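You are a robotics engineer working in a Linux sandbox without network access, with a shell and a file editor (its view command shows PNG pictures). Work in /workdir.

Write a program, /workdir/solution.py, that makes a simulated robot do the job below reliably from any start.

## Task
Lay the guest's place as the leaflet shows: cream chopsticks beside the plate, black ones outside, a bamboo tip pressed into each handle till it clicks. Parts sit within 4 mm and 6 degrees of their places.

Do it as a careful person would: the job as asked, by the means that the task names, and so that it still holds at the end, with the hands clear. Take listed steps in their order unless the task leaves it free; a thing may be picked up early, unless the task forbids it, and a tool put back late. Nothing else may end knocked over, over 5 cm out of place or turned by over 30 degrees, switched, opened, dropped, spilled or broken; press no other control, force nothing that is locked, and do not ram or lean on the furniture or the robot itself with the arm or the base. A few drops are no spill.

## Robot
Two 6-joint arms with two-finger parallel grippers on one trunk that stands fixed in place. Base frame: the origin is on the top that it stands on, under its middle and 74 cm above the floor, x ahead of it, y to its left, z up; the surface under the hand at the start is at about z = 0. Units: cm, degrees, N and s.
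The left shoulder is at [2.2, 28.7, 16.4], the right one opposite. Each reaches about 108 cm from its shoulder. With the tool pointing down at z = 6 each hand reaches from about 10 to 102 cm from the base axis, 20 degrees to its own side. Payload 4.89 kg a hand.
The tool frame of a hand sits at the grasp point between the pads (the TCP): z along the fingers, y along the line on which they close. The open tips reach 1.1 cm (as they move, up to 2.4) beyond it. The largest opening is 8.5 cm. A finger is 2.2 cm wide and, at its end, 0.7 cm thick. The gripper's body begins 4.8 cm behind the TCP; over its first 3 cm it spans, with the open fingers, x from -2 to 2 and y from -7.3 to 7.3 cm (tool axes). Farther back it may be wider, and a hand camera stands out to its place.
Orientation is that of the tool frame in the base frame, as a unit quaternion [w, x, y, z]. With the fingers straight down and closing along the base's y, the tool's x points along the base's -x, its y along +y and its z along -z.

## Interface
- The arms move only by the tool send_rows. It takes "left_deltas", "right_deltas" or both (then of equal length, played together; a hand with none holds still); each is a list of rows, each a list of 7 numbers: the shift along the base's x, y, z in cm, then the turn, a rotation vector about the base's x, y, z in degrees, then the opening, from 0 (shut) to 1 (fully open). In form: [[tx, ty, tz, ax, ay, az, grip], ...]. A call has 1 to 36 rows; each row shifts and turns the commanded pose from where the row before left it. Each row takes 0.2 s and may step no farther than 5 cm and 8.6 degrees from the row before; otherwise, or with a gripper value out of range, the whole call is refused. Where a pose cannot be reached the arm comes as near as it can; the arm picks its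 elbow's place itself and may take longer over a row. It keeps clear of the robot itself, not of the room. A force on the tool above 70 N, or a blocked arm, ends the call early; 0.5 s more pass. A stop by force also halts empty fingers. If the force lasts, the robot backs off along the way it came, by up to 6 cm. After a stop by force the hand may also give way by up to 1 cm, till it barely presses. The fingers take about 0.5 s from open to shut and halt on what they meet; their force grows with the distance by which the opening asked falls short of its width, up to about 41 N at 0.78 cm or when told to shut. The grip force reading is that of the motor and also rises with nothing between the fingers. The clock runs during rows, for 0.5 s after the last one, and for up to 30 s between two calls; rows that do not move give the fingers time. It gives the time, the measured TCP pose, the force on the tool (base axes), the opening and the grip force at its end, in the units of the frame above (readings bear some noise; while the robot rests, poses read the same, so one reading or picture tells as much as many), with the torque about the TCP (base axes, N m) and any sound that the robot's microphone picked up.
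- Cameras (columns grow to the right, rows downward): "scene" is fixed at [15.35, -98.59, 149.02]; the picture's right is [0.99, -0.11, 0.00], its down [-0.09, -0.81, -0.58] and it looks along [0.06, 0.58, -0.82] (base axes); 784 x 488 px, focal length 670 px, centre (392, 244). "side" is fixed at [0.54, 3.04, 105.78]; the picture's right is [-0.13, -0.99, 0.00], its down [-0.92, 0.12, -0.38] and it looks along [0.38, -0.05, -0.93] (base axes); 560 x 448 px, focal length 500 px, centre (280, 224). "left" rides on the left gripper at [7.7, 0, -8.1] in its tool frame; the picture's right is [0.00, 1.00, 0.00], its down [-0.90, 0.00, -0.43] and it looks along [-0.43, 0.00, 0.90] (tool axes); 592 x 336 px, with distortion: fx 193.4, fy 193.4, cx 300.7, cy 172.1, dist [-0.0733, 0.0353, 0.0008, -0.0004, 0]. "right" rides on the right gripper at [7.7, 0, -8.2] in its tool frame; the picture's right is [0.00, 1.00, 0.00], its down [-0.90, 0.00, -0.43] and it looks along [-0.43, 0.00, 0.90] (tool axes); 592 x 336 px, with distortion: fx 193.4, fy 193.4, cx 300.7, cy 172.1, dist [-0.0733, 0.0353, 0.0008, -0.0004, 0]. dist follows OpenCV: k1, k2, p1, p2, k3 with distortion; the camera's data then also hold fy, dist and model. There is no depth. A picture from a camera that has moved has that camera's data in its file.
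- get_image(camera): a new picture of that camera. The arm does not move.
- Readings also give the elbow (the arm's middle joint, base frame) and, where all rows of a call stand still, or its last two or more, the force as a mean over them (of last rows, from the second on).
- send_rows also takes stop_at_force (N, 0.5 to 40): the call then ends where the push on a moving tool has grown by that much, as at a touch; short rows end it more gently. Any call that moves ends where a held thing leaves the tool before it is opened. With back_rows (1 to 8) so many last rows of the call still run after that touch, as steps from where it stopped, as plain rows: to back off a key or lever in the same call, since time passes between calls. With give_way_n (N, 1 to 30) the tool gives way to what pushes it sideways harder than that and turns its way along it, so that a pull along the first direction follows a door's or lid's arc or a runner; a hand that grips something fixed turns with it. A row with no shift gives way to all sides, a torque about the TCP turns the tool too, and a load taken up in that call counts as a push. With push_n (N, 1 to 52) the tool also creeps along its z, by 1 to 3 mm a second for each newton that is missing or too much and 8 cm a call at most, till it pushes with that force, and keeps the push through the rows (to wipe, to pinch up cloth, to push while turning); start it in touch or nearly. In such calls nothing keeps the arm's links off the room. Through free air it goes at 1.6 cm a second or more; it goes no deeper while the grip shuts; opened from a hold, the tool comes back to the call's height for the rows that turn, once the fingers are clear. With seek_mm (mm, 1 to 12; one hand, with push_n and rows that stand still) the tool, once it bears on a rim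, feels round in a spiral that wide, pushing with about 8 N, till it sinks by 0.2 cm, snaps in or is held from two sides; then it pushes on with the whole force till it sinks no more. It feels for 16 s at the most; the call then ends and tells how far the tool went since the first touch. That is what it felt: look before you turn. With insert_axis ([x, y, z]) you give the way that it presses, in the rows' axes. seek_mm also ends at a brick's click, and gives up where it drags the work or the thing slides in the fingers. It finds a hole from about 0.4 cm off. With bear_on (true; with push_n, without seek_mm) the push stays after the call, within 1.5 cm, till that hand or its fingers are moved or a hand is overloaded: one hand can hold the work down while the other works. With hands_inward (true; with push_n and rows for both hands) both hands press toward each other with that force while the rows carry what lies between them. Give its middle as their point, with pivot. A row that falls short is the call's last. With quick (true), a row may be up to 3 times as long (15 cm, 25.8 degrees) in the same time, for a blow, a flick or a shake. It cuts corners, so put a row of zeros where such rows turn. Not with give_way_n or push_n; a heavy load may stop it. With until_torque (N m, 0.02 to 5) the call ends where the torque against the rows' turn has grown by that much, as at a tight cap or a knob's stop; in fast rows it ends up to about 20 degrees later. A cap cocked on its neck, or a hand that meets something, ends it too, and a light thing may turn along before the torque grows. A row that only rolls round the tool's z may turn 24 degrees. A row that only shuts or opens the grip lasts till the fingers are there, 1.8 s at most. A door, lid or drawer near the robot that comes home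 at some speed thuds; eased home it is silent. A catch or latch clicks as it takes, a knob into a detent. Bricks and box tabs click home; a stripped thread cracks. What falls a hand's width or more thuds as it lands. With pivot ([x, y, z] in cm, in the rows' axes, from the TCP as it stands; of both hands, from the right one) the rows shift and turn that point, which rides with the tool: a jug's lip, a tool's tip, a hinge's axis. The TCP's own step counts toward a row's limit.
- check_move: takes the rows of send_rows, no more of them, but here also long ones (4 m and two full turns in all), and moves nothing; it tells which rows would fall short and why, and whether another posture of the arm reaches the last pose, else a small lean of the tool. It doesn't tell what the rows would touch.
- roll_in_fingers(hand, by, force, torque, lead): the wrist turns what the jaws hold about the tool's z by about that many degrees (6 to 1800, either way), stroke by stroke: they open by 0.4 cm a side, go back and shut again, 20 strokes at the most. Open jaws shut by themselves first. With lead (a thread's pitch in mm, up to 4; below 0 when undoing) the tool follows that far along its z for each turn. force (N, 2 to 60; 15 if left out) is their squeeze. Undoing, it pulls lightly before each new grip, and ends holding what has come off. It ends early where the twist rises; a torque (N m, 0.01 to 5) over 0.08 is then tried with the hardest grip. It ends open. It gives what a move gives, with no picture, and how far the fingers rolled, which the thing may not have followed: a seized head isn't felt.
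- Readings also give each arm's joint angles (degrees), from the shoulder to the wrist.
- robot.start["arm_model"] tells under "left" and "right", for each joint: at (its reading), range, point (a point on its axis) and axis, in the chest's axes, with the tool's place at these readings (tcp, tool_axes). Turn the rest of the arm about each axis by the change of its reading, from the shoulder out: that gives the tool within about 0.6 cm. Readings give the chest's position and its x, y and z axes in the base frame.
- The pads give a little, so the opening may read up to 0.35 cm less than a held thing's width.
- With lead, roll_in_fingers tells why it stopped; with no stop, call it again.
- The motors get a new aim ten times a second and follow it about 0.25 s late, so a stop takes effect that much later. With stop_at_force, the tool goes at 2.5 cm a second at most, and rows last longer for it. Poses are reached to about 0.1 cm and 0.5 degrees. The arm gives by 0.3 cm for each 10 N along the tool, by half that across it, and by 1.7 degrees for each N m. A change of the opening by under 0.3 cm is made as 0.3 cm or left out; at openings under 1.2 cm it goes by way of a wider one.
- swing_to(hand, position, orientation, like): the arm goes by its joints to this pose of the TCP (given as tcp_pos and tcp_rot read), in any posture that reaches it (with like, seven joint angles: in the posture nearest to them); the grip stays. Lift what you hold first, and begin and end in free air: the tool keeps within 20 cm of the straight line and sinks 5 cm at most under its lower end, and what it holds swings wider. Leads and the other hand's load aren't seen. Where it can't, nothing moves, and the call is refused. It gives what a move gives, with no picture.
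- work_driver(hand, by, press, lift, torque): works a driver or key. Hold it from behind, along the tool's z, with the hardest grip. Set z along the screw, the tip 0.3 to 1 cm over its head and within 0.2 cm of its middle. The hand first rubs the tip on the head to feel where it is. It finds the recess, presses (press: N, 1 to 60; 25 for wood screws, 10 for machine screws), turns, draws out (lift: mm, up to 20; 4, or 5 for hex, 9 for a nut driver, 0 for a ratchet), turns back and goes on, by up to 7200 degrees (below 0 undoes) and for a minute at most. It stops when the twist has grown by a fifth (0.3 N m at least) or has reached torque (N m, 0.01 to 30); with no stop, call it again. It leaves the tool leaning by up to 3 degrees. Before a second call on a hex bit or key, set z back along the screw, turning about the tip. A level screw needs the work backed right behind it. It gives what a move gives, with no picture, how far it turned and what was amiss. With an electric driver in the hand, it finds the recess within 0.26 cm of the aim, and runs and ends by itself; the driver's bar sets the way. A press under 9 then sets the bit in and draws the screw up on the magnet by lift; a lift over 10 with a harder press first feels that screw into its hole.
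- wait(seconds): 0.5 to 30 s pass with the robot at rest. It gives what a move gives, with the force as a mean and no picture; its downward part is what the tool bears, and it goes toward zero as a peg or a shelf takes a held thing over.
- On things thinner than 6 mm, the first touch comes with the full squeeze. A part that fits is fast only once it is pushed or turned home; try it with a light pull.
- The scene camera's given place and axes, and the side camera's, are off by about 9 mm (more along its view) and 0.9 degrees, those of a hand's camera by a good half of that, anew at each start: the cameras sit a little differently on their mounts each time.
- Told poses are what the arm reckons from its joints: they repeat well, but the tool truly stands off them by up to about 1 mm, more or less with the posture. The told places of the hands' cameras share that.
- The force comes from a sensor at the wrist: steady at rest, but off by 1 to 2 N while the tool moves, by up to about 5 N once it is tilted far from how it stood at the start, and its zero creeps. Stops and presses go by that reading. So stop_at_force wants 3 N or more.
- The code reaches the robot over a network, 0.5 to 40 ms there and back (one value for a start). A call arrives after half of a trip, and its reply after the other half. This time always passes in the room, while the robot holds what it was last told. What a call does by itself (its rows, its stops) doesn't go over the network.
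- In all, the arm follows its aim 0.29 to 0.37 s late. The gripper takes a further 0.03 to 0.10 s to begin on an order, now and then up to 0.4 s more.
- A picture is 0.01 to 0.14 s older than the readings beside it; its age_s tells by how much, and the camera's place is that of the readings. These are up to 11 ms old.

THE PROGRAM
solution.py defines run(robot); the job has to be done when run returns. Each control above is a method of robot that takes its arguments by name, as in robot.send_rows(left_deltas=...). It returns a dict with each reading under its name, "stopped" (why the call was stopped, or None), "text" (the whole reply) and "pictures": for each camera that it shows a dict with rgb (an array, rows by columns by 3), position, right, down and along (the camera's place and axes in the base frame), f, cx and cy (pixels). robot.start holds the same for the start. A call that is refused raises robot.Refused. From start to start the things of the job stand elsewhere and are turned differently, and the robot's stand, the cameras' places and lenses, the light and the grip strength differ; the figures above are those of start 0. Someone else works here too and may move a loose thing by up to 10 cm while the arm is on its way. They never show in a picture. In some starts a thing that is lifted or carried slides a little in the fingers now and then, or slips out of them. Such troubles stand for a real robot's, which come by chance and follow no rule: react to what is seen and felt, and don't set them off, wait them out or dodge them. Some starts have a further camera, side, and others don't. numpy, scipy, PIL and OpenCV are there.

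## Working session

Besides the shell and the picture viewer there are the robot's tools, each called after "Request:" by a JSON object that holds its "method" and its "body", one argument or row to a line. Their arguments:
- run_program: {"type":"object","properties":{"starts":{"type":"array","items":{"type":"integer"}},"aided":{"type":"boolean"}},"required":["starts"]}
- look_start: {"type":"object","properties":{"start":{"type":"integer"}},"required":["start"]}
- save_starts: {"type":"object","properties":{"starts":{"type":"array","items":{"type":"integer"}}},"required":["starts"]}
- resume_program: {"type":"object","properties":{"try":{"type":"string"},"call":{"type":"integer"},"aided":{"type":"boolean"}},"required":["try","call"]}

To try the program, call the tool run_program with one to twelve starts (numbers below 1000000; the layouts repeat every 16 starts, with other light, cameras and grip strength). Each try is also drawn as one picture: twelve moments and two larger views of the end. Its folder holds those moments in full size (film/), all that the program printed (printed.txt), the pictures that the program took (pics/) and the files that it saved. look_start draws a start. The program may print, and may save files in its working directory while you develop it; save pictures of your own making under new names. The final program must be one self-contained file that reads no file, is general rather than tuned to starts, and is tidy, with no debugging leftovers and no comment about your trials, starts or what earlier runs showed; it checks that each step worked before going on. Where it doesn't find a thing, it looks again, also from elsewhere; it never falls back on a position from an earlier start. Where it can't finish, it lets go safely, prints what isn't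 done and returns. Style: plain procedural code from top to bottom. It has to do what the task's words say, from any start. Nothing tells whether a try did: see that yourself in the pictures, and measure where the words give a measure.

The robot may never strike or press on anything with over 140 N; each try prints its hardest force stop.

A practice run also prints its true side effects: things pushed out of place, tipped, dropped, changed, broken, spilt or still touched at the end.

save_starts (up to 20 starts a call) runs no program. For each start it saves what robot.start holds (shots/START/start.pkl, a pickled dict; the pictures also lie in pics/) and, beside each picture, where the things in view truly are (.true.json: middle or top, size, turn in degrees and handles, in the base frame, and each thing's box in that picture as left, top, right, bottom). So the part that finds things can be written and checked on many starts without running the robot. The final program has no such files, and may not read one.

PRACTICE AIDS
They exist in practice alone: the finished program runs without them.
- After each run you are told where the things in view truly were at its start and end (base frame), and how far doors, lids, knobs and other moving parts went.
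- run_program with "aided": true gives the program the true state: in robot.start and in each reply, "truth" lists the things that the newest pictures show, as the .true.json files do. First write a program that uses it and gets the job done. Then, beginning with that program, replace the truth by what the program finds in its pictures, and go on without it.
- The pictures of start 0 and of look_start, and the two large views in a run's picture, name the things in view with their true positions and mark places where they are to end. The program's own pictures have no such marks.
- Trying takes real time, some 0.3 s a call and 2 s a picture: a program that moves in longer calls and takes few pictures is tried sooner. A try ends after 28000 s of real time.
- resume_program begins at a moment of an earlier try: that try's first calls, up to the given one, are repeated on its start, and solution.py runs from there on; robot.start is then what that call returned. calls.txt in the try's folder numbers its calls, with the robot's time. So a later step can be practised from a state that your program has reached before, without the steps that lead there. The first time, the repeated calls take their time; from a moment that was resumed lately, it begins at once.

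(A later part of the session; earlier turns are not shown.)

```bash
sed -n 860,1303p /workdir/solution.py
```

```text
            helper = other(hand)
            park(job, helper)
            set_jaws(job, hand, OPENING["tip"])
            set_jaws(job, helper, OPENING[handle.kind])
            for grasp in tip_grasps(tip):
                push = pinch(SHAPES["tip"][0] + FINGER_HALF + 0.6, 1.1, 0, 0, grasp[5])
                take, wait, leave = (usable(job, hand, grasp, tip, at) for at in
                                     (tip.place, displaced(place, SEATED + 3.6), displaced(place, SEATED)))
                behind = usable(job, hand, push, tip, displaced(place, ENTERED))
                if not (take and wait and leave and behind and reachable(job, (hand, [moved(take[0], 8 * UP), take[1]]))):
                    continue
                pressed = carried(push, ORIGIN, displaced(place, SEATED - 1.2))
                for hold in holds:
                    keep = usable(job, helper, hold, handle, target(job, spot))
                    if keep and reachable(job, (hand, [moved(wait[1], 8 * UP), wait[1]]),
                                          (helper, [moved(keep[1], 8 * UP), keep[1], carried(hold, ORIGIN, place)]),
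                                          (hand, [leave[1], behind[1], pressed, backed(pressed, 5.5)]),
                                          (helper, [keep[1], backed(keep[1], 8)])):
                        return spot, hand, grasp, push, hold
    raise Setback(f"the hands cannot bring the {tip.name} to its handle")


# ---------------------------------------------------------------- looking the table over

def sight(views, kind, place, slack):
    """The place of a part that should be about there."""
    place = fit_thing(views, kind, place, slack)
    if max(clarity(view, kind, place) for view in views) < 0.5:
        raise Setback(f"no {kind} part is where one was expected")
    return place


def sight_board(job, view):
    board, _, count = fit_board([view], job.board, job.mount[view.hand], job.covered, FREE_BOARD)
    if count < 25 or np.hypot(*(board - job.board)[:2]) > 1.0:
        raise Setback("the board has moved")
    job.board = board


def error(job, part, place):
    """How far a part at this place is from where it belongs; a turn counts by how far it shifts the ends."""
    goal = target(job, part.goal)
    turn = wrap(place[3] - goal[3], 180 if part.kind == "rest" else 360)
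    return max(np.hypot(*(place - goal)[:2]), abs(np.radians(turn)) * SHAPES[part.kind][0] / 2)


def inspect(job, hand, part, tolerance):
    """Looks down on a part that has been laid. True if it is in its place; a second view settles any doubt."""
    yaws = job.board[3] + part.goal[3] + np.arange(0, 360, 90 if part.kind in RIMS else 180)
    yaws, views = sorted(yaws, key=lambda yaw: heading(yaw) @ (part.place - job.board)[:3]), []
    tolerance += 0.12 * (part.kind == "rest")  # its frame holds it more exactly than it can be seen
    for behind, turns in ((2, yaws), (4, yaws[1:] + yaws[:1])):
        views.append(look_from(job, hand, [camera_pose(part.place[:3] + 21 * UP - behind * heading(yaw), yaw, tilt)
                                           for yaw in turns for tilt in (15, 0)]))
        sight_board(job, views[-1])
        for view in views[:-1]:
            fit_board([view], job.board, job.mount[hand], job.covered, FREE_CAMERA)
        part.place = sight(views, part.kind, part.place, (2.5, 1.0, 0, 5, 0))
        for tip in whole(part)[1:]:
            tip.place = displaced(part.place, SEATED)
        if error(job, part, part.place) < tolerance:
            return True
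    return False


def find_board(job, hand):
    """Finds the board from high up. Its gold lines tell which side is the guest's; once parts cover them, it is
    taken not to have turned about."""
    yaws = job.board[3] + np.arange(-44, 45, 2) if job.covered else np.arange(-180, 180, 2)
    for x, y, yaw in ((30, 0, 0), (28, 10, -30), (28, -10, 30)):
        view = look_from(job, hand, [camera_pose([x, y, 46], yaw, tilt) for tilt in (8, 0)])
        board, mount = search_board(view, job.covered, yaws), job.mount[hand]
        board, _, count = fit_board([view], board, mount, job.covered, FREE_BOARD if mount.any() else FREE_BOTH, (5, 3, 1.5))
        if count > 0.35 * len(gold_lines(job.covered)[0]):
            job.board = board
            return view
    raise Setback("the board is not to be seen")


def calibrate(job, hand):
    """Turns and shifts the hand above the board, which shows just how the camera sits on it."""
    views = [look_from(job, hand, [np.r_[job.board[0], job.board[1] + out * SIDE[hand], 15, yaw * SIDE[hand], 0, 0]])
             for out, yaw in ((0, -90), (-11, 0), (11, 0), (0, 90))]
    board, mount, count = fit_board(views, job.board, np.zeros(6), (), FREE_BOTH, (12, 8, 5, 3, 1.5))
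    if count < 350:
        raise Setback(f"the {hand} camera does not see the board's lines")
    job.board, job.mount[hand], job.grey[hand] = board, mount, table_grey(views, board)


def note_fixtures(job, view):
    """What the hands must keep off: the leaning leaflet, the wall on the left, and the camera pole with its clamp."""
    leaflet = displaced(find_leaflet(view, job.board), slope=63)
    job.fixtures = [(displaced(leaflet, 14.8), (15, 28, 0.1, 0)), (np.array([30, job.board[1] + 106, 0, 0, 0]), (100, 50, 100, 0)),
                    (ORIGIN, (8.5, 5.5, 12.5, 0)), (ORIGIN, (0, 0, 100, 3))]
    job.table = to_thing(np.r_[leaflet[:4], 0], GROUND)[..., 0] < -0.5
    for foot in (ORIGIN, *map(shoulder, HANDS)):
        job.table &= np.linalg.norm(GROUND[..., :2] - foot[:2], axis=2) > 9


def settled(job, part, place):
    """The place, at the exact height and slope of the part's tray or of its place on the board if it is near those."""
    goal = target(job, part.goal)
    for height, slope in ([(goal[2], goal[4])] if error(job, part, place) < 1.0 else []) + [(STORED[part.kind], 0.0)]:
        if abs(place[2] - height) < (0.55 if part.kind in STICKS else 0.25) and abs(place[4] - slope) < 4.5:
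            return np.r_[place[:2], height, place[3], slope]
    return place


def find_parts(job, views):
    """Looks for each part that is still to lay where it was last seen, and for the others all over the table."""
    loose = [part for part in job.parts if not (part.done or part.clicked)]
    for part in loose:
        if part.place is not None:
            score, place = confirmed(views, part.kind, part.place)
            part.place = settled(job, part, place) if score > SURE[part.kind] else None
    for kind in ("plate", "cup", "rest", *STICKS):
        for part in job.parts:
            if part.clicked:
                part.place = None if part.mate.place is None else displaced(part.mate.place, SEATED)
        missing = [part for part in loose if part.kind == kind and part.place is None]
        taken = [outside(part.kind, part.place, GROUND)[0] > 0.6 for part in job.parts
                 if part.kind in (kind, "plate", "cup") and part.place is not None]
        taken += [outside("rest", target(job, job.parts[0].goal), GROUND)[0] > 1.0] if kind == "tip" else []
        places = find_things(views, kind, len(missing), np.all([job.table, *taken], 0)) if missing else []
        for part, place in zip(missing, sorted(places, key=lambda place: np.hypot(*(place - job.board)[:2]))):
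            part.place = settled(job, part, place)


def sweep(job, hand, vantages):
    """Views from those of the places that the hand can get to."""
    park(job, other(hand))
    if not job.mount[hand].any():
        calibrate(job, hand)
    views = []
    for ahead, out, height, yaw in vantages:
        point = np.array([job.board[0] + ahead, job.board[1] + out * SIDE[hand], height])
        with suppress(Setback):
            views.append(look_from(job, hand, [camera_pose(point, yaw * SIDE[hand] + turn, 8) for turn in (0, 180)]))
    return views


def survey(job):
    """Finds the board, checks the parts that have been laid, and finds the others, from further places if need be."""
    park(job, "right")
    if not job.mount["left"].any():
        find_board(job, "left")
        calibrate(job, "left")
    overview = find_board(job, "left")
    if not job.fixtures:
        note_fixtures(job, overview)
    for part in job.parts:
        if part.kind == "tip":
            part.done = part.clicked and part.mate.done
        elif part.done:
            part.done, part.place = False, target(job, part.goal)
            with suppress(Setback):
                part.done = inspect(job, "left", part, TOLERANCE)
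    if all(part.done for part in job.parts):
        return
    views, job.close_ups = job.close_ups + sweep(job, "left", SWEEPS[0]), []
    for hand, vantages in zip(("right", "left", "right", "left", "right"), (SWEEPS[0], SWEEPS[1], SWEEPS[1], SWEEPS[2], SWEEPS[2])):
        views += sweep(job, hand, vantages)
        find_parts(job, views)
        if all(part.place is not None for part in job.parts):
            return
    raise Setback("not found: " + ", ".join(part.name for part in job.parts if part.place is None))


# ---------------------------------------------------------------- taking and laying

def holds(job, hand, part):
    return abs(reading(job, hand, "width") - GRIPPED[part.kind]) < 0.3


def sight_closely(views, part, slack):
    """Notes where the part is. From so close, fingers and glare hide a handle's ends too much to show a small shift along it."""
    place = sight(views, part.kind, part.place, slack)
    shift = to_thing(part.place, place[:3])[0]
    part.place = displaced(place, -shift) if part.kind in HANDLES and abs(shift) < 0.45 else place


def take(job, hand, part, grasp):
    """Looks at the part from close by, grips it and checks the grip."""
    for _ in range(3):
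        expected = part.place
        travel(job, hand, backed(carried(grasp, ORIGIN, expected), 4.5))
        views = [look(job, hand)]
        sight_closely(views, part, (2.5, 1.0, 0, 5, 0))
        if np.hypot(*(part.place - expected)[:2]) < 0.6:
            break
    if part.kind == "tip" and facing(views, part.kind, part.place) < 0:
        job.close_ups = views
        raise Setback(f"the {part.name} lies the other way round")
    pose = carried(grasp, ORIGIN, part.place)
    go(job, hand, backed(pose, 4.0))
    if feel(job, hand, (pose - job.aim[hand])[:3], 5.0, step=0.2):
        blocked = np.linalg.norm((pose - job.aim[hand])[:3]) > (1.2 if part.kind == "tip" else 0.55)
        go(job, hand, backed(job.aim[hand], 3.0 if blocked else 0.12), step=0.3)
        if blocked:
            raise Setback(f"something is in the way to the {part.name}")
    if part.kind == "plate":  # it sags in the fingers and comes down a little nearer to them
        part.place = displaced(part.place, *0.23 * grasp[:2] / np.hypot(*grasp[:2]))
    job.load[hand] = SimpleNamespace(part=part, pose=measured_pose(job, hand), home=part.place)
    set_jaws(job, hand, 0.0)
    if not holds(job, hand, part):
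        raise Setback(f"the fingers did not get the {part.name}")


def sight_load(job, hand, views, slack):
    """Sees how the part sits in the fingers now, as far as there are views of it."""
    load, pose = job.load[hand], measured_pose(job, hand)
    if not holds(job, hand, load.part):
        raise Setback(f"the {load.part.name} has slipped")
    load.part.place, load.pose = riding(load.part.place, load.pose, pose), pose
    if views:
        sight_closely(views, load.part, slack)


def release(job, hand):
    """Opens the fingers, unless they are empty, and draws them off the part."""
    load, job.load[hand] = job.load[hand], None
    load.part.place = riding(load.part.place, load.pose, measured_pose(job, hand))
    if reading(job, hand, "width") > 0.15:
        set_jaws(job, hand, OPENING[load.part.kind])
    go(job, hand, backed(job.aim[hand], 4.5), step=0.7)


def set_down(job, hand, part, spot, turn=0.0, slide=2.5):
    """Lines the held part up above its place and lowers it till it stands; the rest has to sink into its frame.

    The fingers hide too much of the cup and the plate to see how they sit.
    """
    load, framed = job.load[hand], part.kind == "rest" and spot is part.goal
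    for _ in range(4):
        views = [] if part.kind in RIMS else [look(job, hand)]
        for view in views:
            sight_board(job, view)
        sight_load(job, hand, views, (slide, 0.3, 0, 0.5, 0))
        goal = target(job, spot, turn)
        pose = carried(load.pose, part.place, goal)
        go(job, hand, np.r_[pose[:2], job.aim[hand][2], pose[3:]], step=0.5, turn=2.0)
        feel(job, hand, (pose[2] - 0.7 - job.aim[hand][2]) * UP, 3.0)
        if framed and 0.22 < job.aim[hand][2] - pose[2] < 0.8:
            send(job, hand, [[0.0] * 6 + [job.grip[hand]]] * 2, push_n=8, seek_mm=3, insert_axis=[0, 0, -1])
            job.aim[hand] = measured_pose(job, hand)
        if not framed or job.aim[hand][2] - pose[2] < 0.22:
            release(job, hand)
            part.place[[2, 4]] = goal[[2, 4]]
            job.covered.add(part.kind)
            return
        go(job, hand, moved(job.aim[hand], 1.5 * UP), step=0.5)
    raise Setback(f"the {part.name} does not settle in its place")


def carry(job, part, spot):
    """Brings the part to a spot on the board. Gives the hand that did it."""
    hand, grasp, turn = plan_carry(job, part, spot)
    take(job, hand, part, grasp)
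    above = unwound(hand, moved(carried(job.load[hand].pose, part.place, target(job, spot, turn)), 2 * UP))
    distance, swing = np.hypot(*(above - job.aim[hand])[:2]), abs(above[3] - job.aim[hand][3])
    lift = 0.3 if part.kind in HANDLES and distance < 0.5 and swing < 3 else 2.0
    go(job, hand, moved(job.aim[hand], lift * UP), step=lift / 4)
    if distance > 1.5 or swing > 10:
        travel(job, hand, above)
    set_down(job, hand, part, spot, turn)
    return hand


def lay(job, part):
    for tolerance in (0.17, 0.17, 0.2, TOLERANCE):
        if inspect(job, carry(job, part, part.goal), part, tolerance):
            return
    raise Setback(f"the {part.name} does not stay in its place")


def put_aside(job, part):
    """Puts the part on the board's free half, if there is room."""
    for spot in sorted(spare_spots(job, part), key=lambda spot: abs(spot[1] - part.goal[1]))[:1]:
        carry(job, part, spot)


def make_room(job, part):
    """After setbacks with a part, puts aside the loose parts that crowd it, and fetches the rest to where it is easy to grip."""
    for near in job.parts if part.setbacks > 1 else ():
        shape = SHAPES[near.kind]
        loose = not (near is part or near.done or near.kind == "tip")
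        if loose and gap_to(thing_balls(part.kind, part.place), near.place, shape) < 2.5 * shape[2]:
            put_aside(job, near)
    if part.kind == "rest" and np.hypot(*(part.place - job.board)[:2]) > 20:
        put_aside(job, part)


# ---------------------------------------------------------------- joining

def look_from_aside(job, hand, handle):
    """A view of the handle's mouth from the side, which shows how high the other hand holds the tip."""
    near = np.sign(to_thing(handle.place, shoulder(hand))[1])
    points = [to_base(handle.place, [along, 13 * side, 14]) for along in (0, -4, -8) for side in (near, -near)]
    poses = [camera_pose(point, handle.place[3], -10) for point in points]
    return look_from(job, hand, [pose for pose in poses if reachable(job, (hand, [moved(pose, 5 * UP), pose]))], OPENING[handle.kind])


def enter(job, hand, tip, rise):
    """Slides the tip's peg into the handle, as far as it goes lightly, aiming that much above the mouth.
    True if it went in; if not, draws it back."""
    load, handle = job.load[hand], tip.mate
    axis = thing_axes(handle.place)[:, 0]
    go(job, hand, *(carried(load.pose, tip.place, displaced(handle.place, SEATED + gap, up=rise)) for gap in (3.2, 1.85)), step=0.5, turn=2.0)
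    touched = feel(job, hand, -2.0 * axis, 8)
    for each in HANDS:
        sight_load(job, each, [], None)
    distance = to_thing(handle.place, tip.place[:3])[0]
    if job.heard_click or touched and distance < ENTERED:
        return True
    feel(job, hand, (SEATED + 3.6 - distance) * axis, 40, step=0.3)
    return False


def press_home(job, hand, tip, push):
    """Lets go of the tip and pushes on its point with the shut fingers, as a grip would slide before the click."""
    axis = thing_axes(tip.mate.place)[:, 0]
    tip.place, job.load[hand] = displaced(tip.mate.place, to_thing(tip.mate.place, tip.place[:3])[0]), None
    set_jaws(job, hand, OPENING["tip"])
    go(job, hand, carried(push, ORIGIN, tip.place), step=0.7, turn=3.0)
    set_jaws(job, hand, 0.0)
    for force in (16, 21):
        feel(job, hand, -3.0 * axis, force)
        if job.heard_click:
            break
    tip.clicked = job.heard_click
    feel(job, hand, 1.2 * axis, 40, step=0.3)
    go(job, hand, backed(job.aim[hand], 4.5), step=1.0)
    if not tip.clicked:
        raise Setback(f"the {tip.name} does not click home")


def join(job, tip):
    """One hand holds the handle just clear of where it lies while the other presses the tip into it."""
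    handle = tip.mate
    spot, hand, grasp, push, hold = plan_joining(job, tip)
    helper = other(hand)
    if spot is not handle.goal:
        carry(job, handle, spot)
        park(job, helper)
        set_jaws(job, hand, OPENING["tip"])
        set_jaws(job, helper, OPENING[handle.kind])
    take(job, hand, tip, grasp)
    go(job, hand, moved(job.aim[hand], 2 * UP), step=0.5)
    travel(job, hand, carried(job.load[hand].pose, tip.place, displaced(joining_place(job, spot), SEATED + 3.6, up=0.5)))
    for rise in (0.0, 0.0, 0.2, -0.2):
        aside = look_from_aside(job, helper, handle)
        take(job, helper, handle, hold)
        go(job, helper, moved(job.aim[helper], (joining_place(job, spot) - target(job, spot))[:3]), step=0.15)
        view = look(job, hand)
        sight_board(job, view)
        for each in (view, aside):
            fit_board([each], job.board, job.mount[each.hand], job.covered, FREE_CAMERA)
        sight_load(job, hand, [view, aside], (2.0, 0.3, 1.6, 0, 10))
        sight_load(job, helper, [view], (0.8, 0.5, 0, 1.5, 0))
        job.heard_click = False
        if enter(job, hand, tip, rise):
            press_home(job, hand, tip, push)
        set_down(job, helper, handle, spot, slide=0.0)
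        if tip.clicked:
            park(job, helper)
            return None if inspect(job, hand, handle, 0.17) else lay(job, handle)
    raise Setback(f"the {tip.name} does not go into its handle")


def let_go(job):
    """Puts down what the hands hold, where it came from if they can get there, and takes them out of the way."""
    for hand in sorted(HANDS, key=lambda hand: not (job.load[hand] and job.load[hand].part.kind == "tip")):
        load = job.load[hand]
        if load and holds(job, hand, load.part):
            home = carried(load.pose, load.part.place, load.home)
            if np.hypot(*(job.aim[hand] - home)[:2]) > 1.0:
                with suppress(Setback):
                    travel(job, hand, moved(home, 2 * UP))
            feel(job, hand, min(home[2] - 1.0 - job.aim[hand][2], -0.3) * UP, 3.0)
        if load:
            with suppress(Setback):
                release(job, hand)
    for hand in 2 * HANDS:  # one arm may have to wait for the other
        with suppress(Setback):
            if job.aim[hand][2] < 14:
                go(job, hand, backed(job.aim[hand], 14 - job.aim[hand][2]), step=2.0)
            park(job, hand)


# ---------------------------------------------------------------- the job

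def new_part(name, kind, goal, mate=None):
    return SimpleNamespace(name=name, kind=kind, goal=goal, mate=mate, place=None, clicked=False, done=False, setbacks=0)


def list_parts():
    """The parts in the leaflet's order, each with its place on the board."""
    handles = [new_part(f"{kind} handle {k + 1}", kind, (u, BUTT_V + 8.3, 1.04, 90, STICK_SLOPE))
               for k, (kind, u) in enumerate(zip(("cream", "cream", "black", "black"), LANES))]
    tips = [new_part(f"tip {k + 1}", "tip", (u, BUTT_V + 8.3 + SEATED, 1.85, 90, STICK_SLOPE), handles[k])
            for k, u in enumerate(LANES)]
    for tip in tips:
        tip.mate.mate = tip
    return [new_part("chopstick rest", "rest", (*REST_SPOT, 0.9, 0, 0)), *handles, *tips,
            new_part("cup", "cup", (*CUP_SPOT, 2.6, 0, 0)), new_part("plate", "plate", (*PLATE_SPOT, 1.2, 0, 0))]


def work(job):
    """Looks the table over and does what is still to do. True if there was nothing."""
    let_go(job)
    survey(job)
    undone = [part for part in job.parts if not part.done]
    for part in undone:
        try:
            if part.setbacks:
                make_room(job, part)
            if not part.clicked:
                (join if part.kind == "tip" else lay)(job, part)
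        except Setback:
            part.setbacks += 1
            raise
        part.done = True
    return not undone


def run(robot):
    job = SimpleNamespace(robot=robot, reply=robot.start, parts=list_parts(), board=None, covered=set(), fixtures=[], table=None,
                          close_ups=[], heard_click=False, aim={}, grip=dict.fromkeys(HANDS, 1.0), load=dict.fromkeys(HANDS),
                          mount=dict.fromkeys(HANDS, np.zeros(6)), grey=dict.fromkeys(HANDS, np.full(3, 110.0)))
    for hand in HANDS:
        job.aim[hand] = measured_pose(job, hand)
    for hand in HANDS:
        raised = np.r_[job.aim[hand][:2], max(job.aim[hand][2], 35.0), job.aim[hand][3:]]
        with suppress(Setback):
            go(job, hand, raised, np.r_[38.0, raised[1:]])
    for _ in range(ROUNDS):
        try:
            if work(job):
                break
        except Setback as setback:
            print(f"Setback: {setback}.")
    let_go(job)
    undone = [part.name for part in job.parts if not part.done]
    print("Not done: " + ", ".join(undone) + "." if undone else "The place is laid.")
```

```bash
cd /workdir/runs/045_start16000; ls pics | grep png | tail -24 | tr '\n' ' '; grep -n -i "snap\|click" calls.txt | head; tail -3 calls.txt | cut -c1-200
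python - <<'E'
import cv2,glob,numpy as np
fs=sorted(glob.glob('pics/*.png'))
fs=[f for f in fs if 'scene' not in f and 'side' not in f]
ims=[cv2.imread(f) for f in fs[-8:]]
for im,f in zip(ims,fs[-8:]): cv2.putText(im,f[5:],(5,15),0,0.5,(0,255,255),1)
cv2.imwrite('/workdir/view/v45a.png',np.vstack([np.hstack(ims[i:i+2]) for i in range(0,8,2)]))
E
```

```text
333_right.png 343_left.png 354_right.png 360_right.png 375_left.png 378_left.png 384_right.png 394_left.png 404_right.png 411_left.png 425_left.png 428_left.png 432_left.png 444_left.png 450_left.png 464_left.png 471_left.png 474_left.png 477_left.png 480_left.png 483_left.png 486_left.png 489_left.png 492_left.png 451 666.3 s send_rows
452 666.3 s check_move
453 670.0 s send_rows
```

View /workdir/view/v45a.png

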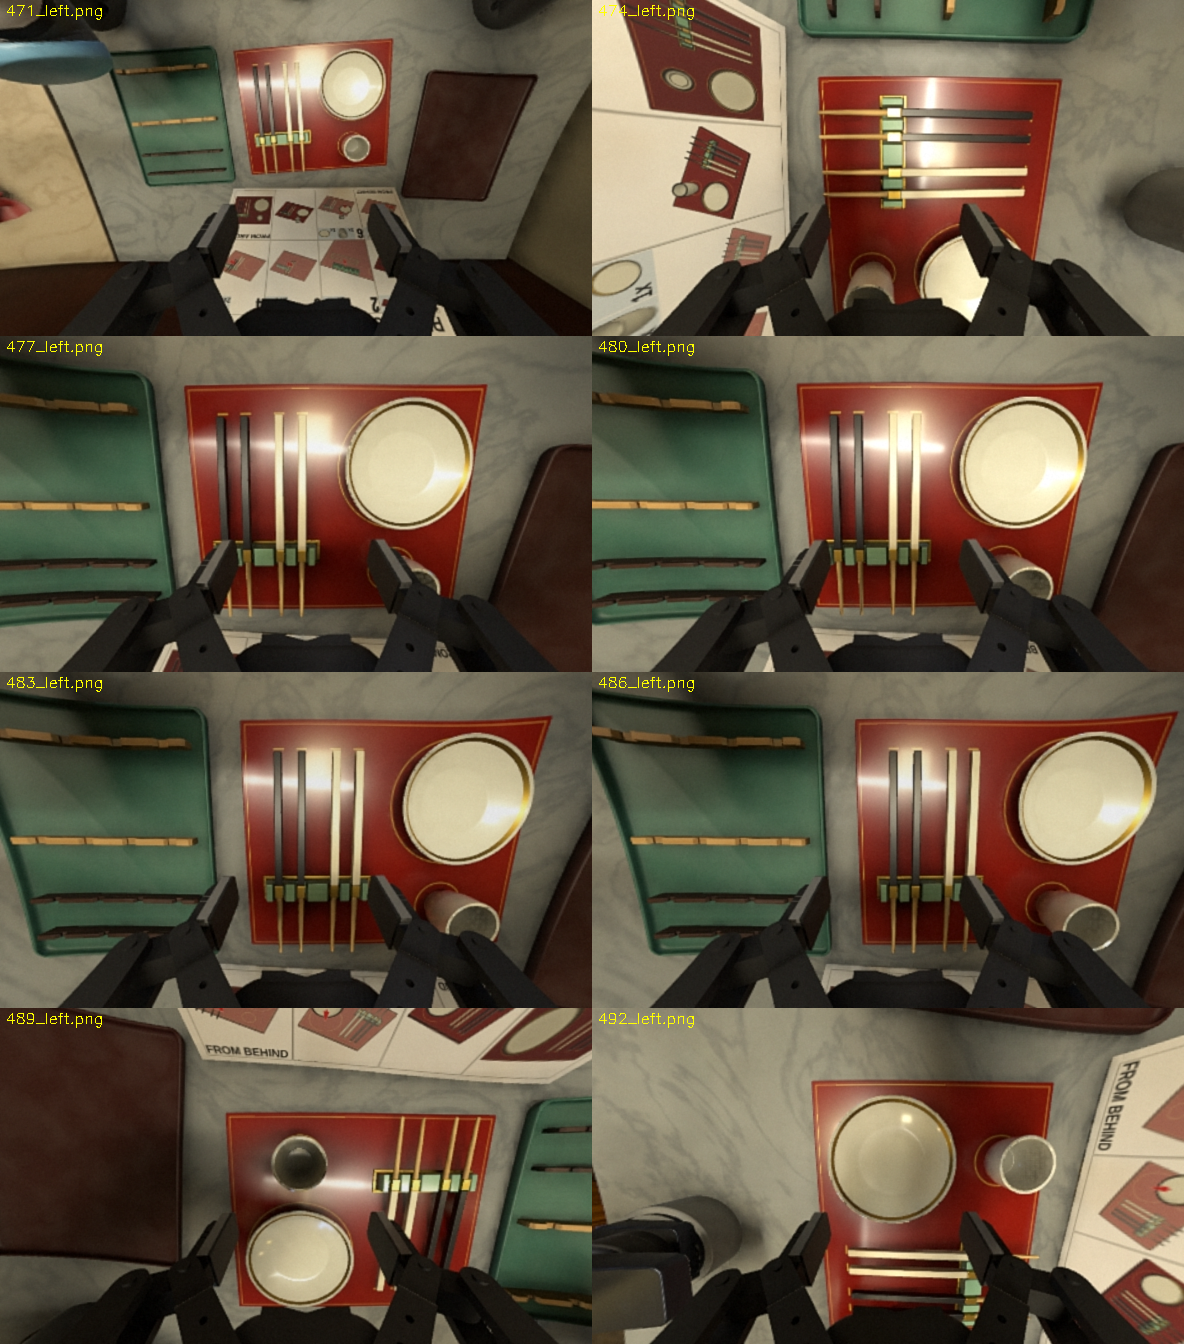

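Request:
{"method": "run_program", "body": {
  "starts": [24008,25017,26010,27019,28012,29021,30014,31023],
  "aided": false
}}

```text
start 24008: the program ran to its end; ended at 720 s after 517 calls; force stops 0; side effects: none; picture: runs/046_start24008/film.png
truly, at the start (base frame, cm): lacquer place board middle [32.6, 3.7, 0.7], turned -88.0 degrees; chopstick rest middle [23.8, 43.0, 1.4], turned -90.0 degrees; bone plate middle [40.8, 39.7, 1.7], turned -90.0 degrees; handleless cup middle [28.6, 32.0, 3.1], turned -90.0 degrees; cream chopstick handle middle [26.9, -21.6, 2.2], turned -93.0 degrees; cream chopstick handle middle [26.7, -26.6, 2.2], turned -93.0 degrees; black chopstick handle middle [26.5, -31.6, 2.2], turned -93.0 degrees; black chopstick handle middle [26.2, -36.6, 2.2], turned -93.0 degrees; bamboo tip middle [42.0, -22.4, 2.0], turned -93.0 degrees; bamboo tip middle [41.8, -27.4, 2.0], turned -93.0 degrees; bamboo tip middle [41.5, -32.3, 2.0], turned -93.0 degrees; bamboo tip middle [41.3, -37.4, 2.0], turned -93.0 degrees; place setting leaflet middle [59.7, 2.0, 13.3], turned -92.0 degrees; chopstick tray middle [32.5, -29.4, 1.1], turned -93.0 degrees; china tray middle [34.8, 39.8, 0.7], turned -90.0 degrees
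truly, at the end (base frame, cm): lacquer place board middle [32.6, 3.7, 0.7], turned -88.0 degrees; chopstick rest middle [38.4, -4.3, 1.9], turned -88.0 degrees; bone plate middle [27.6, 11.6, 2.2], turned 40.0 degrees; handleless cup middle [40.7, 11.9, 3.6], turned -81.0 degrees; cream chopstick handle middle [30.6, 0.0, 2.0], turned -89.0 degrees; cream chopstick handle middle [30.7, -2.7, 2.0], turned -88.0 degrees; black chopstick handle middle [30.8, -6.5, 2.0], turned -88.0 degrees; black chopstick handle middle [30.9, -9.1, 2.0], turned -89.0 degrees; bamboo tip middle [41.8, 0.2, 2.8], turned -87.0 degrees; bamboo tip middle [41.8, -2.4, 2.8], turned -87.0 degrees; bamboo tip middle [41.9, -6.2, 2.8], turned -90.0 degrees; bamboo tip middle [42.0, -8.8, 2.8], turned -87.0 degrees; china tray middle [34.8, 39.8, 0.7], turned -90.0 degrees; red napkin middle [51.5, -83.9, 2.3], its own corners [[47.6, -81.2, 0.1], [51.3, -93.6, 0.1], [55.8, -82.3, 3.9], [54.8, -72.1, 0.4]], 18% lying open; chopstick tray middle [32.5, -29.4, 1.1], turned -93.0 degrees
Setback: no plate part is where one was expected.
The place is laid.

start 25017: the program ran to its end; ended at 707 s after 460 calls; force stops 0; side effects: none; picture: runs/046_start25017/film.png
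truly, at the start (base frame, cm): lacquer place board middle [32.6, 8.5, 0.7], turned -90.0 degrees; chopstick rest middle [23.6, 48.5, 1.4], turned -96.0 degrees; bone plate middle [40.2, 43.5, 1.7], turned -96.0 degrees; handleless cup middle [27.2, 37.0, 3.1], turned -96.0 degrees; cream chopstick handle middle [25.0, -16.4, 2.2], turned -93.0 degrees; cream chopstick handle middle [24.8, -21.4, 2.2], turned -93.0 degrees; black chopstick handle middle [24.5, -26.4, 2.2], turned -93.0 degrees; black chopstick handle middle [24.3, -31.4, 2.2], turned -93.0 degrees; bamboo tip middle [40.1, -17.2, 2.0], turned -93.0 degrees; bamboo tip middle [39.9, -22.2, 2.0], turned -93.0 degrees; bamboo tip middle [39.6, -27.1, 2.0], turned -93.0 degrees; bamboo tip middle [39.4, -32.2, 2.0], turned -93.0 degrees; place setting leaflet middle [59.2, 3.3, 13.3], turned -87.0 degrees; chopstick tray middle [30.6, -24.2, 1.1], turned -93.0 degrees; china tray middle [34.2, 44.1, 0.7], turned -96.0 degrees
truly, at the end (base frame, cm): lacquer place board middle [32.6, 8.7, 0.7], turned -91.0 degrees; chopstick rest middle [38.0, 0.5, 1.9], turned -91.0 degrees; bone plate middle [27.9, 16.6, 2.2], turned -164.0 degrees; handleless cup middle [40.8, 16.4, 3.6], turned -95.0 degrees; cream chopstick handle middle [30.1, 5.1, 2.0], turned -91.0 degrees; cream chopstick handle middle [30.2, 2.4, 2.0], turned -91.0 degrees; black chopstick handle middle [30.2, -1.4, 2.0], turned -91.0 degrees; black chopstick handle middle [30.1, -4.0, 2.0], turned -91.0 degrees; bamboo tip middle [41.2, 4.9, 2.7], turned -92.0 degrees; bamboo tip middle [41.3, 2.3, 2.7], turned -89.0 degrees; bamboo tip middle [41.3, -1.5, 2.8], turned -92.0 degrees; bamboo tip middle [41.2, -4.1, 2.7], turned -89.0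 degrees; china tray middle [34.2, 44.1, 0.7], turned -96.0 degrees; red napkin middle [51.5, -78.9, 2.3], its own corners [[47.6, -76.2, 0.1], [51.3, -88.6, 0.1], [55.8, -77.3, 3.9], [54.8, -67.1, 0.4]], 18% lying open
The place is laid.

start 26010: the program ran to its end; ended at 807 s after 562 calls; force stops 0; side effects: none; picture: runs/046_start26010/film.png
truly, at the start (base frame, cm): lacquer place board middle [35.1, -1.6, 0.7], turned -95.0 degrees; chopstick rest middle [24.6, 35.2, 1.4], turned -91.0 degrees; bone plate middle [41.5, 31.6, 1.7], turned -91.0 degrees; handleless cup middle [29.2, 24.1, 3.1], turned -91.0 degrees; cream chopstick handle middle [32.2, -26.0, 2.2], turned -90.0 degrees; cream chopstick handle middle [32.2, -31.0, 2.2], turned -90.0 degrees; black chopstick handle middle [32.2, -36.0, 2.2], turned -90.0 degrees; black chopstick handle middle [32.2, -41.0, 2.2], turned -90.0 degrees; bamboo tip middle [47.3, -26.0, 2.0], turned -90.0 degrees; bamboo tip middle [47.3, -31.0, 2.0], turned -90.0 degrees; bamboo tip middle [47.3, -35.9, 2.0], turned -90.0 degrees; bamboo tip middle [47.3, -41.0, 2.0], turned -90.0 degrees; place setting leaflet middle [66.4, 1.4, 13.3], turned -89.0 degrees; chopstick tray middle [38.1, -33.5, 1.1], turned -90.0 degrees
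truly, at the end (base frame, cm): lacquer place board middle [35.1, -1.6, 0.7], turned -95.0 degrees; chopstick rest middle [40.0, -10.3, 1.9], turned -95.0 degrees; bone plate middle [30.9, 6.6, 2.2], turned -39.0 degrees; handleless cup middle [43.8, 5.5, 3.6], turned -96.0 degrees; cream chopstick handle middle [32.7, -5.2, 2.0], turned -95.0 degrees; cream chopstick handle middle [32.5, -7.8, 2.0], turned -95.0 degrees; black chopstick handle middle [32.1, -11.6, 2.0], turned -95.0 degrees; black chopstick handle middle [31.9, -14.2, 2.0], turned -95.0 degrees; bamboo tip middle [43.8, -6.1, 2.8], turned -93.0 degrees; bamboo tip middle [43.5, -8.7, 2.8], turned -93.0 degrees; bamboo tip middle [43.2, -12.4, 2.8], turned -96.0 degrees; bamboo tip middle [43.0, -15.1, 2.8], turned -93.0 degrees; china tray middle [35.5, 31.8, 0.7], turned -91.0 degrees; chopstick tray middle [38.1, -33.5, 1.1], turned -90.0 degrees
Setback: no plate part is where one was expected.
The place is laid.

start 27019: the program ran to its end; ended at 845 s after 592 calls; force stops 0; side effects: none; picture: runs/046_start27019/film.png
truly, at the start (base frame, cm): lacquer place board middle [32.3, 3.3, 0.7], turned -89.0 degrees; chopstick rest middle [23.7, 41.2, 1.4], turned -83.0 degrees; bone plate middle [41.0, 40.1, 1.7], turned -83.0 degrees; handleless cup middle [29.8, 30.9, 3.1], turned -83.0 degrees; cream chopstick handle middle [27.1, -21.0, 2.2], turned -90.0 degrees; cream chopstick handle middle [27.1, -26.0, 2.2], turned -90.0 degrees; black chopstick handle middle [27.1, -31.0, 2.2], turned -90.0 degrees; black chopstick handle middle [27.1, -36.0, 2.2], turned -90.0 degrees; bamboo tip middle [42.3, -21.0, 2.0], turned -90.0 degrees; bamboo tip middle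 [42.3, -26.0, 2.0], turned -90.0 degrees; bamboo tip middle [42.3, -31.0, 2.0], turned -90.0 degrees; bamboo tip middle [42.3, -36.0, 2.0], turned -90.0 degrees; place setting leaflet middle [61.3, -0.3, 13.3], turned -91.0 degrees; chopstick tray middle [33.1, -28.5, 1.1], turned -90.0 degrees; china tray middle [35.0, 39.4, 0.7], turned -83.0 degrees
truly, at the end (base frame, cm): lacquer place board middle [32.2, 3.3, 0.7], turned -90.0 degrees; chopstick rest middle [37.9, -4.8, 1.9], turned -90.0 degrees; bone plate middle [27.5, 11.0, 2.2], turned -85.0 degrees; handleless cup middle [40.2, 11.3, 3.6], turned -82.0 degrees; cream chopstick handle middle [29.9, -0.4, 2.0], turned -89.0 degrees; cream chopstick handle middle [29.9, -3.1, 2.0], turned -89.0 degrees; black chopstick handle middle [30.1, -6.6, 2.0], turned -91.0 degrees; black chopstick handle middle [30.1, -9.5, 2.0], turned -89.0 degrees; bamboo tip middle [41.1, -0.3, 2.7], turned -88.0 degrees; bamboo tip middle [41.1, -2.9, 2.7], turned -88.0 degrees; bamboo tip middle [41.2, -6.8, 2.7], turned -92.0 degrees; bamboo tip middle [41.2, -9.3, 2.7], turned -87.0 degrees; china tray middle [35.0, 39.4, 0.7], turned -83.0 degrees; red napkin middle [51.5, -83.9, 2.3], its own corners [[47.6, -81.2, 0.1], [51.3, -93.6, 0.1], [55.8, -82.3, 3.9], [54.8, -72.1, 0.4]], 18% lying open; chopstick tray middle [33.1, -28.5, 1.1], turned -90.0 degrees
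Setback: the fingers did not get the plate.
The place is laid.

start 28012: the program ran to its end; ended at 1969 s after 1444 calls; force stops 0; side effects: none; picture: runs/046_start28012/film.png
truly, at the start (base frame, cm): lacquer place board middle [32.2, 3.3, 0.7], turned -90.0 degrees; chopstick rest middle [19.8, 43.7, 1.4], turned -91.0 degrees; bone plate middle [36.8, 40.2, 1.7], turned -91.0 degrees; handleless cup middle [24.4, 32.6, 3.1], turned -91.0 degrees; cream chopstick handle middle [24.5, -22.0, 2.2], turned -88.0 degrees; cream chopstick handle middle [24.7, -27.0, 2.2], turned -88.0 degrees; black chopstick handle middle [24.9, -32.0, 2.2], turned -88.0 degrees; black chopstick handle middle [25.0, -37.0, 2.2], turned -88.0 degrees; bamboo tip middle [39.6, -21.6, 2.0], turned -88.0 degrees; bamboo tip middle [39.8, -26.6, 2.0], turned -88.0 degrees; bamboo tip middle [39.9, -31.5, 2.0], turned -88.0 degrees; bamboo tip middle [40.1, -36.6, 2.0], turned -88.0 degrees; place setting leaflet middle [59.0, -2.0, 13.3], turned -87.0 degrees; china tray middle [30.8, 40.3, 0.7], turned -91.0 degrees; chopstick tray middle [30.7, -29.4, 1.1], turned -88.0 degrees
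truly, at the end (base frame, cm): lacquer place board middle [32.2, 3.3, 0.7], turned -90.0 degrees; chopstick rest middle [18.4, 35.5, 1.6], turned -73.0 degrees; bone plate middle [36.8, 40.2, 1.7], turned -91.0 degrees; handleless cup middle [37.3, 10.2, 3.6], turned -89.0 degrees; cream chopstick handle middle [24.5, -22.0, 2.2], turned -88.0 degrees; cream chopstick handle middle [24.7, -27.0, 2.2], turned -88.0 degrees; black chopstick handle middle [24.9, -32.0, 2.2], turned -88.0 degrees; black chopstick handle middle [25.0, -37.0, 2.2], turned -88.0 degrees; bamboo tip middle [39.6, -21.6, 2.0], turned -88.0 degrees; bamboo tip middle [39.8, -26.6, 2.0], turned -88.0 degrees; bamboo tip middle [39.9, -31.5, 2.0], turned -88.0 degrees; bamboo tip middle [40.1, -36.6, 2.0], turned -88.0 degrees; china tray middle [30.8, 40.3, 0.7], turned -91.0 degrees; red napkin middle [51.5, -83.9, 2.3], its own corners [[47.6, -81.2, 0.1], [51.3, -93.6, 0.1], [55.8, -82.3, 3.9], [54.8, -72.1, 0.4]], 18% lying open; chopstick tray middle [30.7, -29.4, 1.1], turned -88.0 degrees
Setback: no hand can take the chopstick rest.
Setback: the right hand did not arrive (it fell short).
Setback: the right hand did not arrive (stopped in row 17 (right hand): the held thing left the tool; the commanded pose is now the measured one).
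Setback: not found: chopstick rest.
Setback: not found: chopstick rest.
Setback: not found: chopstick rest.
Setback: not found: chopstick rest.
Setback: not found: chopstick rest.
Setback: not found: chopstick rest.
Setback: not found: chopstick rest.
Setback: not found: chopstick rest.
Setback: not found: chopstick rest.
Setback: not found: chopstick rest.
Setback: not found: chopstick rest.
Not done: chopstick rest, cream handle 1, cream handle 2, black handle 3, black handle 4, tip 1, tip 2, tip 3, tip 4, cup, plate.

start 29021: the program ran to its end; ended at 697 s after 543 calls; force stops 0; side effects: none; picture: runs/046_start29021/film.png
truly, at the start (base frame, cm): lacquer place board middle [32.6, 3.5, 0.7], turned -90.0 degrees; chopstick rest middle [19.5, 38.9, 1.4], turned -89.0 degrees; bone plate middle [36.6, 36.1, 1.7], turned -89.0 degrees; handleless cup middle [24.6, 28.0, 3.1], turned -89.0 degrees; cream chopstick handle middle [27.1, -21.0, 2.2], turned -90.0 degrees; cream chopstick handle middle [27.1, -26.0, 2.2], turned -90.0 degrees; black chopstick handle middle [27.1, -31.0, 2.2], turned -90.0 degrees; black chopstick handle middle [27.1, -36.0, 2.2], turned -90.0 degrees; bamboo tip middle [42.3, -21.0, 2.0], turned -90.0 degrees; bamboo tip middle [42.3, -26.0, 2.0], turned -90.0 degrees; bamboo tip middle [42.3, -31.0, 2.0], turned -90.0 degrees; bamboo tip middle [42.3, -36.0, 2.0], turned -90.0 degrees; place setting leaflet middle [59.5, 4.3, 13.3], turned -90.0 degrees; chopstick tray middle [33.1, -28.5, 1.1], turned -90.0 degrees; china tray middle [30.6, 36.0, 0.7], turned -89.0 degrees
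truly, at the end (base frame, cm): lacquer place board middle [32.6, 3.5, 0.7], turned -90.0 degrees; chopstick rest middle [38.1, -4.7, 1.9], turned -90.0 degrees; bone plate middle [27.9, 11.3, 2.2], turned 63.0 degrees; handleless cup middle [40.9, 11.3, 3.6], turned -86.0 degrees; cream chopstick handle middle [30.4, -0.2, 2.0], turned -90.0 degrees; cream chopstick handle middle [30.4, -2.8, 2.0], turned -90.0 degrees; black chopstick handle middle [30.5, -6.6, 2.0], turned -90.0 degrees; black chopstick handle middle [30.4, -9.2, 2.0], turned -90.0 degrees; bamboo tip middle [41.5, -0.2, 2.8], turned -88.0 degrees; bamboo tip middle [41.5, -2.8, 2.8], turned -88.0 degrees; bamboo tip middle [41.6, -6.6, 2.8], turned -91.0 degrees; bamboo tip middle [41.5, -9.2, 2.8], turned -89.0 degrees; china tray middle [30.6, 36.0, 0.7], turned -89.0 degrees; red napkin middle [51.5, -83.9, 2.3], its own corners [[47.6, -81.2, 0.1], [51.3, -93.6, 0.1], [55.8, -82.3, 3.9], [54.8, -72.1, 0.4]], 18% lying open; chopstick tray middle [33.1, -28.5, 1.1], turned -90.0 degrees
The place is laid.

start 30014: the program ran to its end; ended at 936 s after 642 calls; force stops 0; side effects: none; picture: runs/046_start30014/film.png
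truly, at the start (base frame, cm): lacquer place board middle [30.5, -1.2, 0.7], turned 86.0 degrees; chopstick rest middle [25.5, 36.5, 1.4], turned -88.0 degrees; bone plate middle [42.6, 33.9, 1.7], turned -88.0 degrees; handleless cup middle [30.7, 25.7, 3.1], turned -88.0 degrees; cream chopstick handle middle [32.2, -26.0, 2.2], turned -90.0 degrees; cream chopstick handle middle [32.2, -31.0, 2.2], turned -90.0 degrees; black chopstick handle middle [32.2, -36.0, 2.2], turned -90.0 degrees; black chopstick handle middle [32.2, -41.0, 2.2], turned -90.0 degrees; bamboo tip middle [47.3, -26.0, 2.0], turned -90.0 degrees; bamboo tip middle [47.3, -31.0, 2.0], turned -90.0 degrees; bamboo tip middle [47.3, -35.9, 2.0], turned -90.0 degrees; bamboo tip middle [47.3, -41.0, 2.0], turned -90.0 degrees; place setting leaflet middle [66.0, -0.9, 13.3], turned -90.0 degrees; chopstick tray middle [38.1, -33.5, 1.1], turned -90.0 degrees; china tray middle [36.6, 33.7, 0.7], turned -88.0 degrees
truly, at the end (base frame, cm): lacquer place board middle [30.5, -1.2, 0.7], turned 86.0 degrees; chopstick rest middle [25.7, 7.3, 1.9], turned -94.0 degrees; bone plate middle [34.6, -9.3, 2.2], turned 63.0 degrees; handleless cup middle [21.9, -8.3, 3.6], turned -93.0 degrees; cream chopstick handle middle [33.1, 2.3, 2.0], turned 86.0 degrees; cream chopstick handle middle [33.2, 5.0, 2.0], turned 86.0 degrees; black chopstick handle middle [33.5, 8.7, 2.0], turned 86.0 degrees; black chopstick handle middle [33.8, 11.3, 2.0], turned 86.0 degrees; bamboo tip middle [22.0, 3.1, 2.7], turned 87.0 degrees; bamboo tip middle [22.1, 5.7, 2.8], turned 88.0 degrees; bamboo tip middle [22.4, 9.5, 2.8], turned 85.0 degrees; bamboo tip middle [22.7, 12.1, 2.7], turned 88.0 degrees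; china tray middle [36.6, 33.7, 0.7], turned -88.0 degrees; chopstick tray middle [38.1, -33.5, 1.1], turned -90.0 degrees
Setback: the right hand did not arrive (stopped in row 11 (right hand): the held thing left the tool; the commanded pose is now the measured one).
Setback: no black part is where one was expected.
The place is laid.

start 31023: the program ran to its end; ended at 659 s after 505 calls; force stops 0; side effects: none; picture: runs/046_start31023/film.png
truly, at the start (base frame, cm): lacquer place board middle [32.9, 4.4, 0.7], turned -88.0 degrees; chopstick rest middle [23.2, 43.2, 1.4], turned -96.0 degrees; bone plate middle [39.8, 38.3, 1.7], turned -96.0 degrees; handleless cup middle [26.8, 31.8, 3.1], turned -96.0 degrees; cream chopstick handle middle [24.5, -22.3, 2.2], turned -86.0 degrees; cream chopstick handle middle [24.8, -27.3, 2.2], turned -86.0 degrees; black chopstick handle middle [25.1, -32.3, 2.2], turned -86.0 degrees; black chopstick handle middle [25.5, -37.3, 2.2], turned -86.0 degrees; bamboo tip middle [39.5, -21.3, 2.0], turned -86.0 degrees; bamboo tip middle [39.9, -26.3, 2.0], turned -86.0 degrees; bamboo tip middle [40.2, -31.2, 2.0], turned -86.0 degrees; bamboo tip middle [40.5, -36.3, 2.0], turned -86.0 degrees; place setting leaflet middle [60.7, -0.3, 13.3], turned -90.0 degrees; china tray middle [33.8, 38.9, 0.7], turned -96.0 degrees
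truly, at the end (base frame, cm): lacquer place board middle [32.9, 4.4, 0.7], turned -88.0 degrees; chopstick rest middle [38.7, -3.6, 1.9], turned -88.0 degrees; bone plate middle [27.8, 12.1, 2.2], turned -97.0 degrees; handleless cup middle [40.9, 12.6, 3.6], turned -96.0 degrees; cream chopstick handle middle [30.8, 0.6, 2.0], turned -89.0 degrees; cream chopstick handle middle [31.0, -2.0, 2.0], turned -88.0 degrees; black chopstick handle middle [31.0, -5.7, 2.0], turned -88.0 degrees; black chopstick handle middle [31.1, -8.3, 2.0], turned -88.0 degrees; bamboo tip middle [41.9, 0.9, 2.8], turned -87.0 degrees; bamboo tip middle [42.2, -1.7, 2.8], turned -87.0 degrees; bamboo tip middle [42.1, -5.4, 2.8], turned -90.0 degrees; bamboo tip middle [42.2, -8.0, 2.8], turned -88.0 degrees; china tray middle [33.8, 38.9, 0.7], turned -96.0 degrees; red napkin middle [51.5, -83.8, 2.3], its own corners [[47.6, -81.2, 0.1], [51.3, -93.6, 0.1], [55.9, -82.3, 3.9], [54.9, -72.1, 0.4]], 18% lying open; chopstick tray middle [30.9, -29.2, 1.1], turned -86.0 degrees
The place is laid.
```

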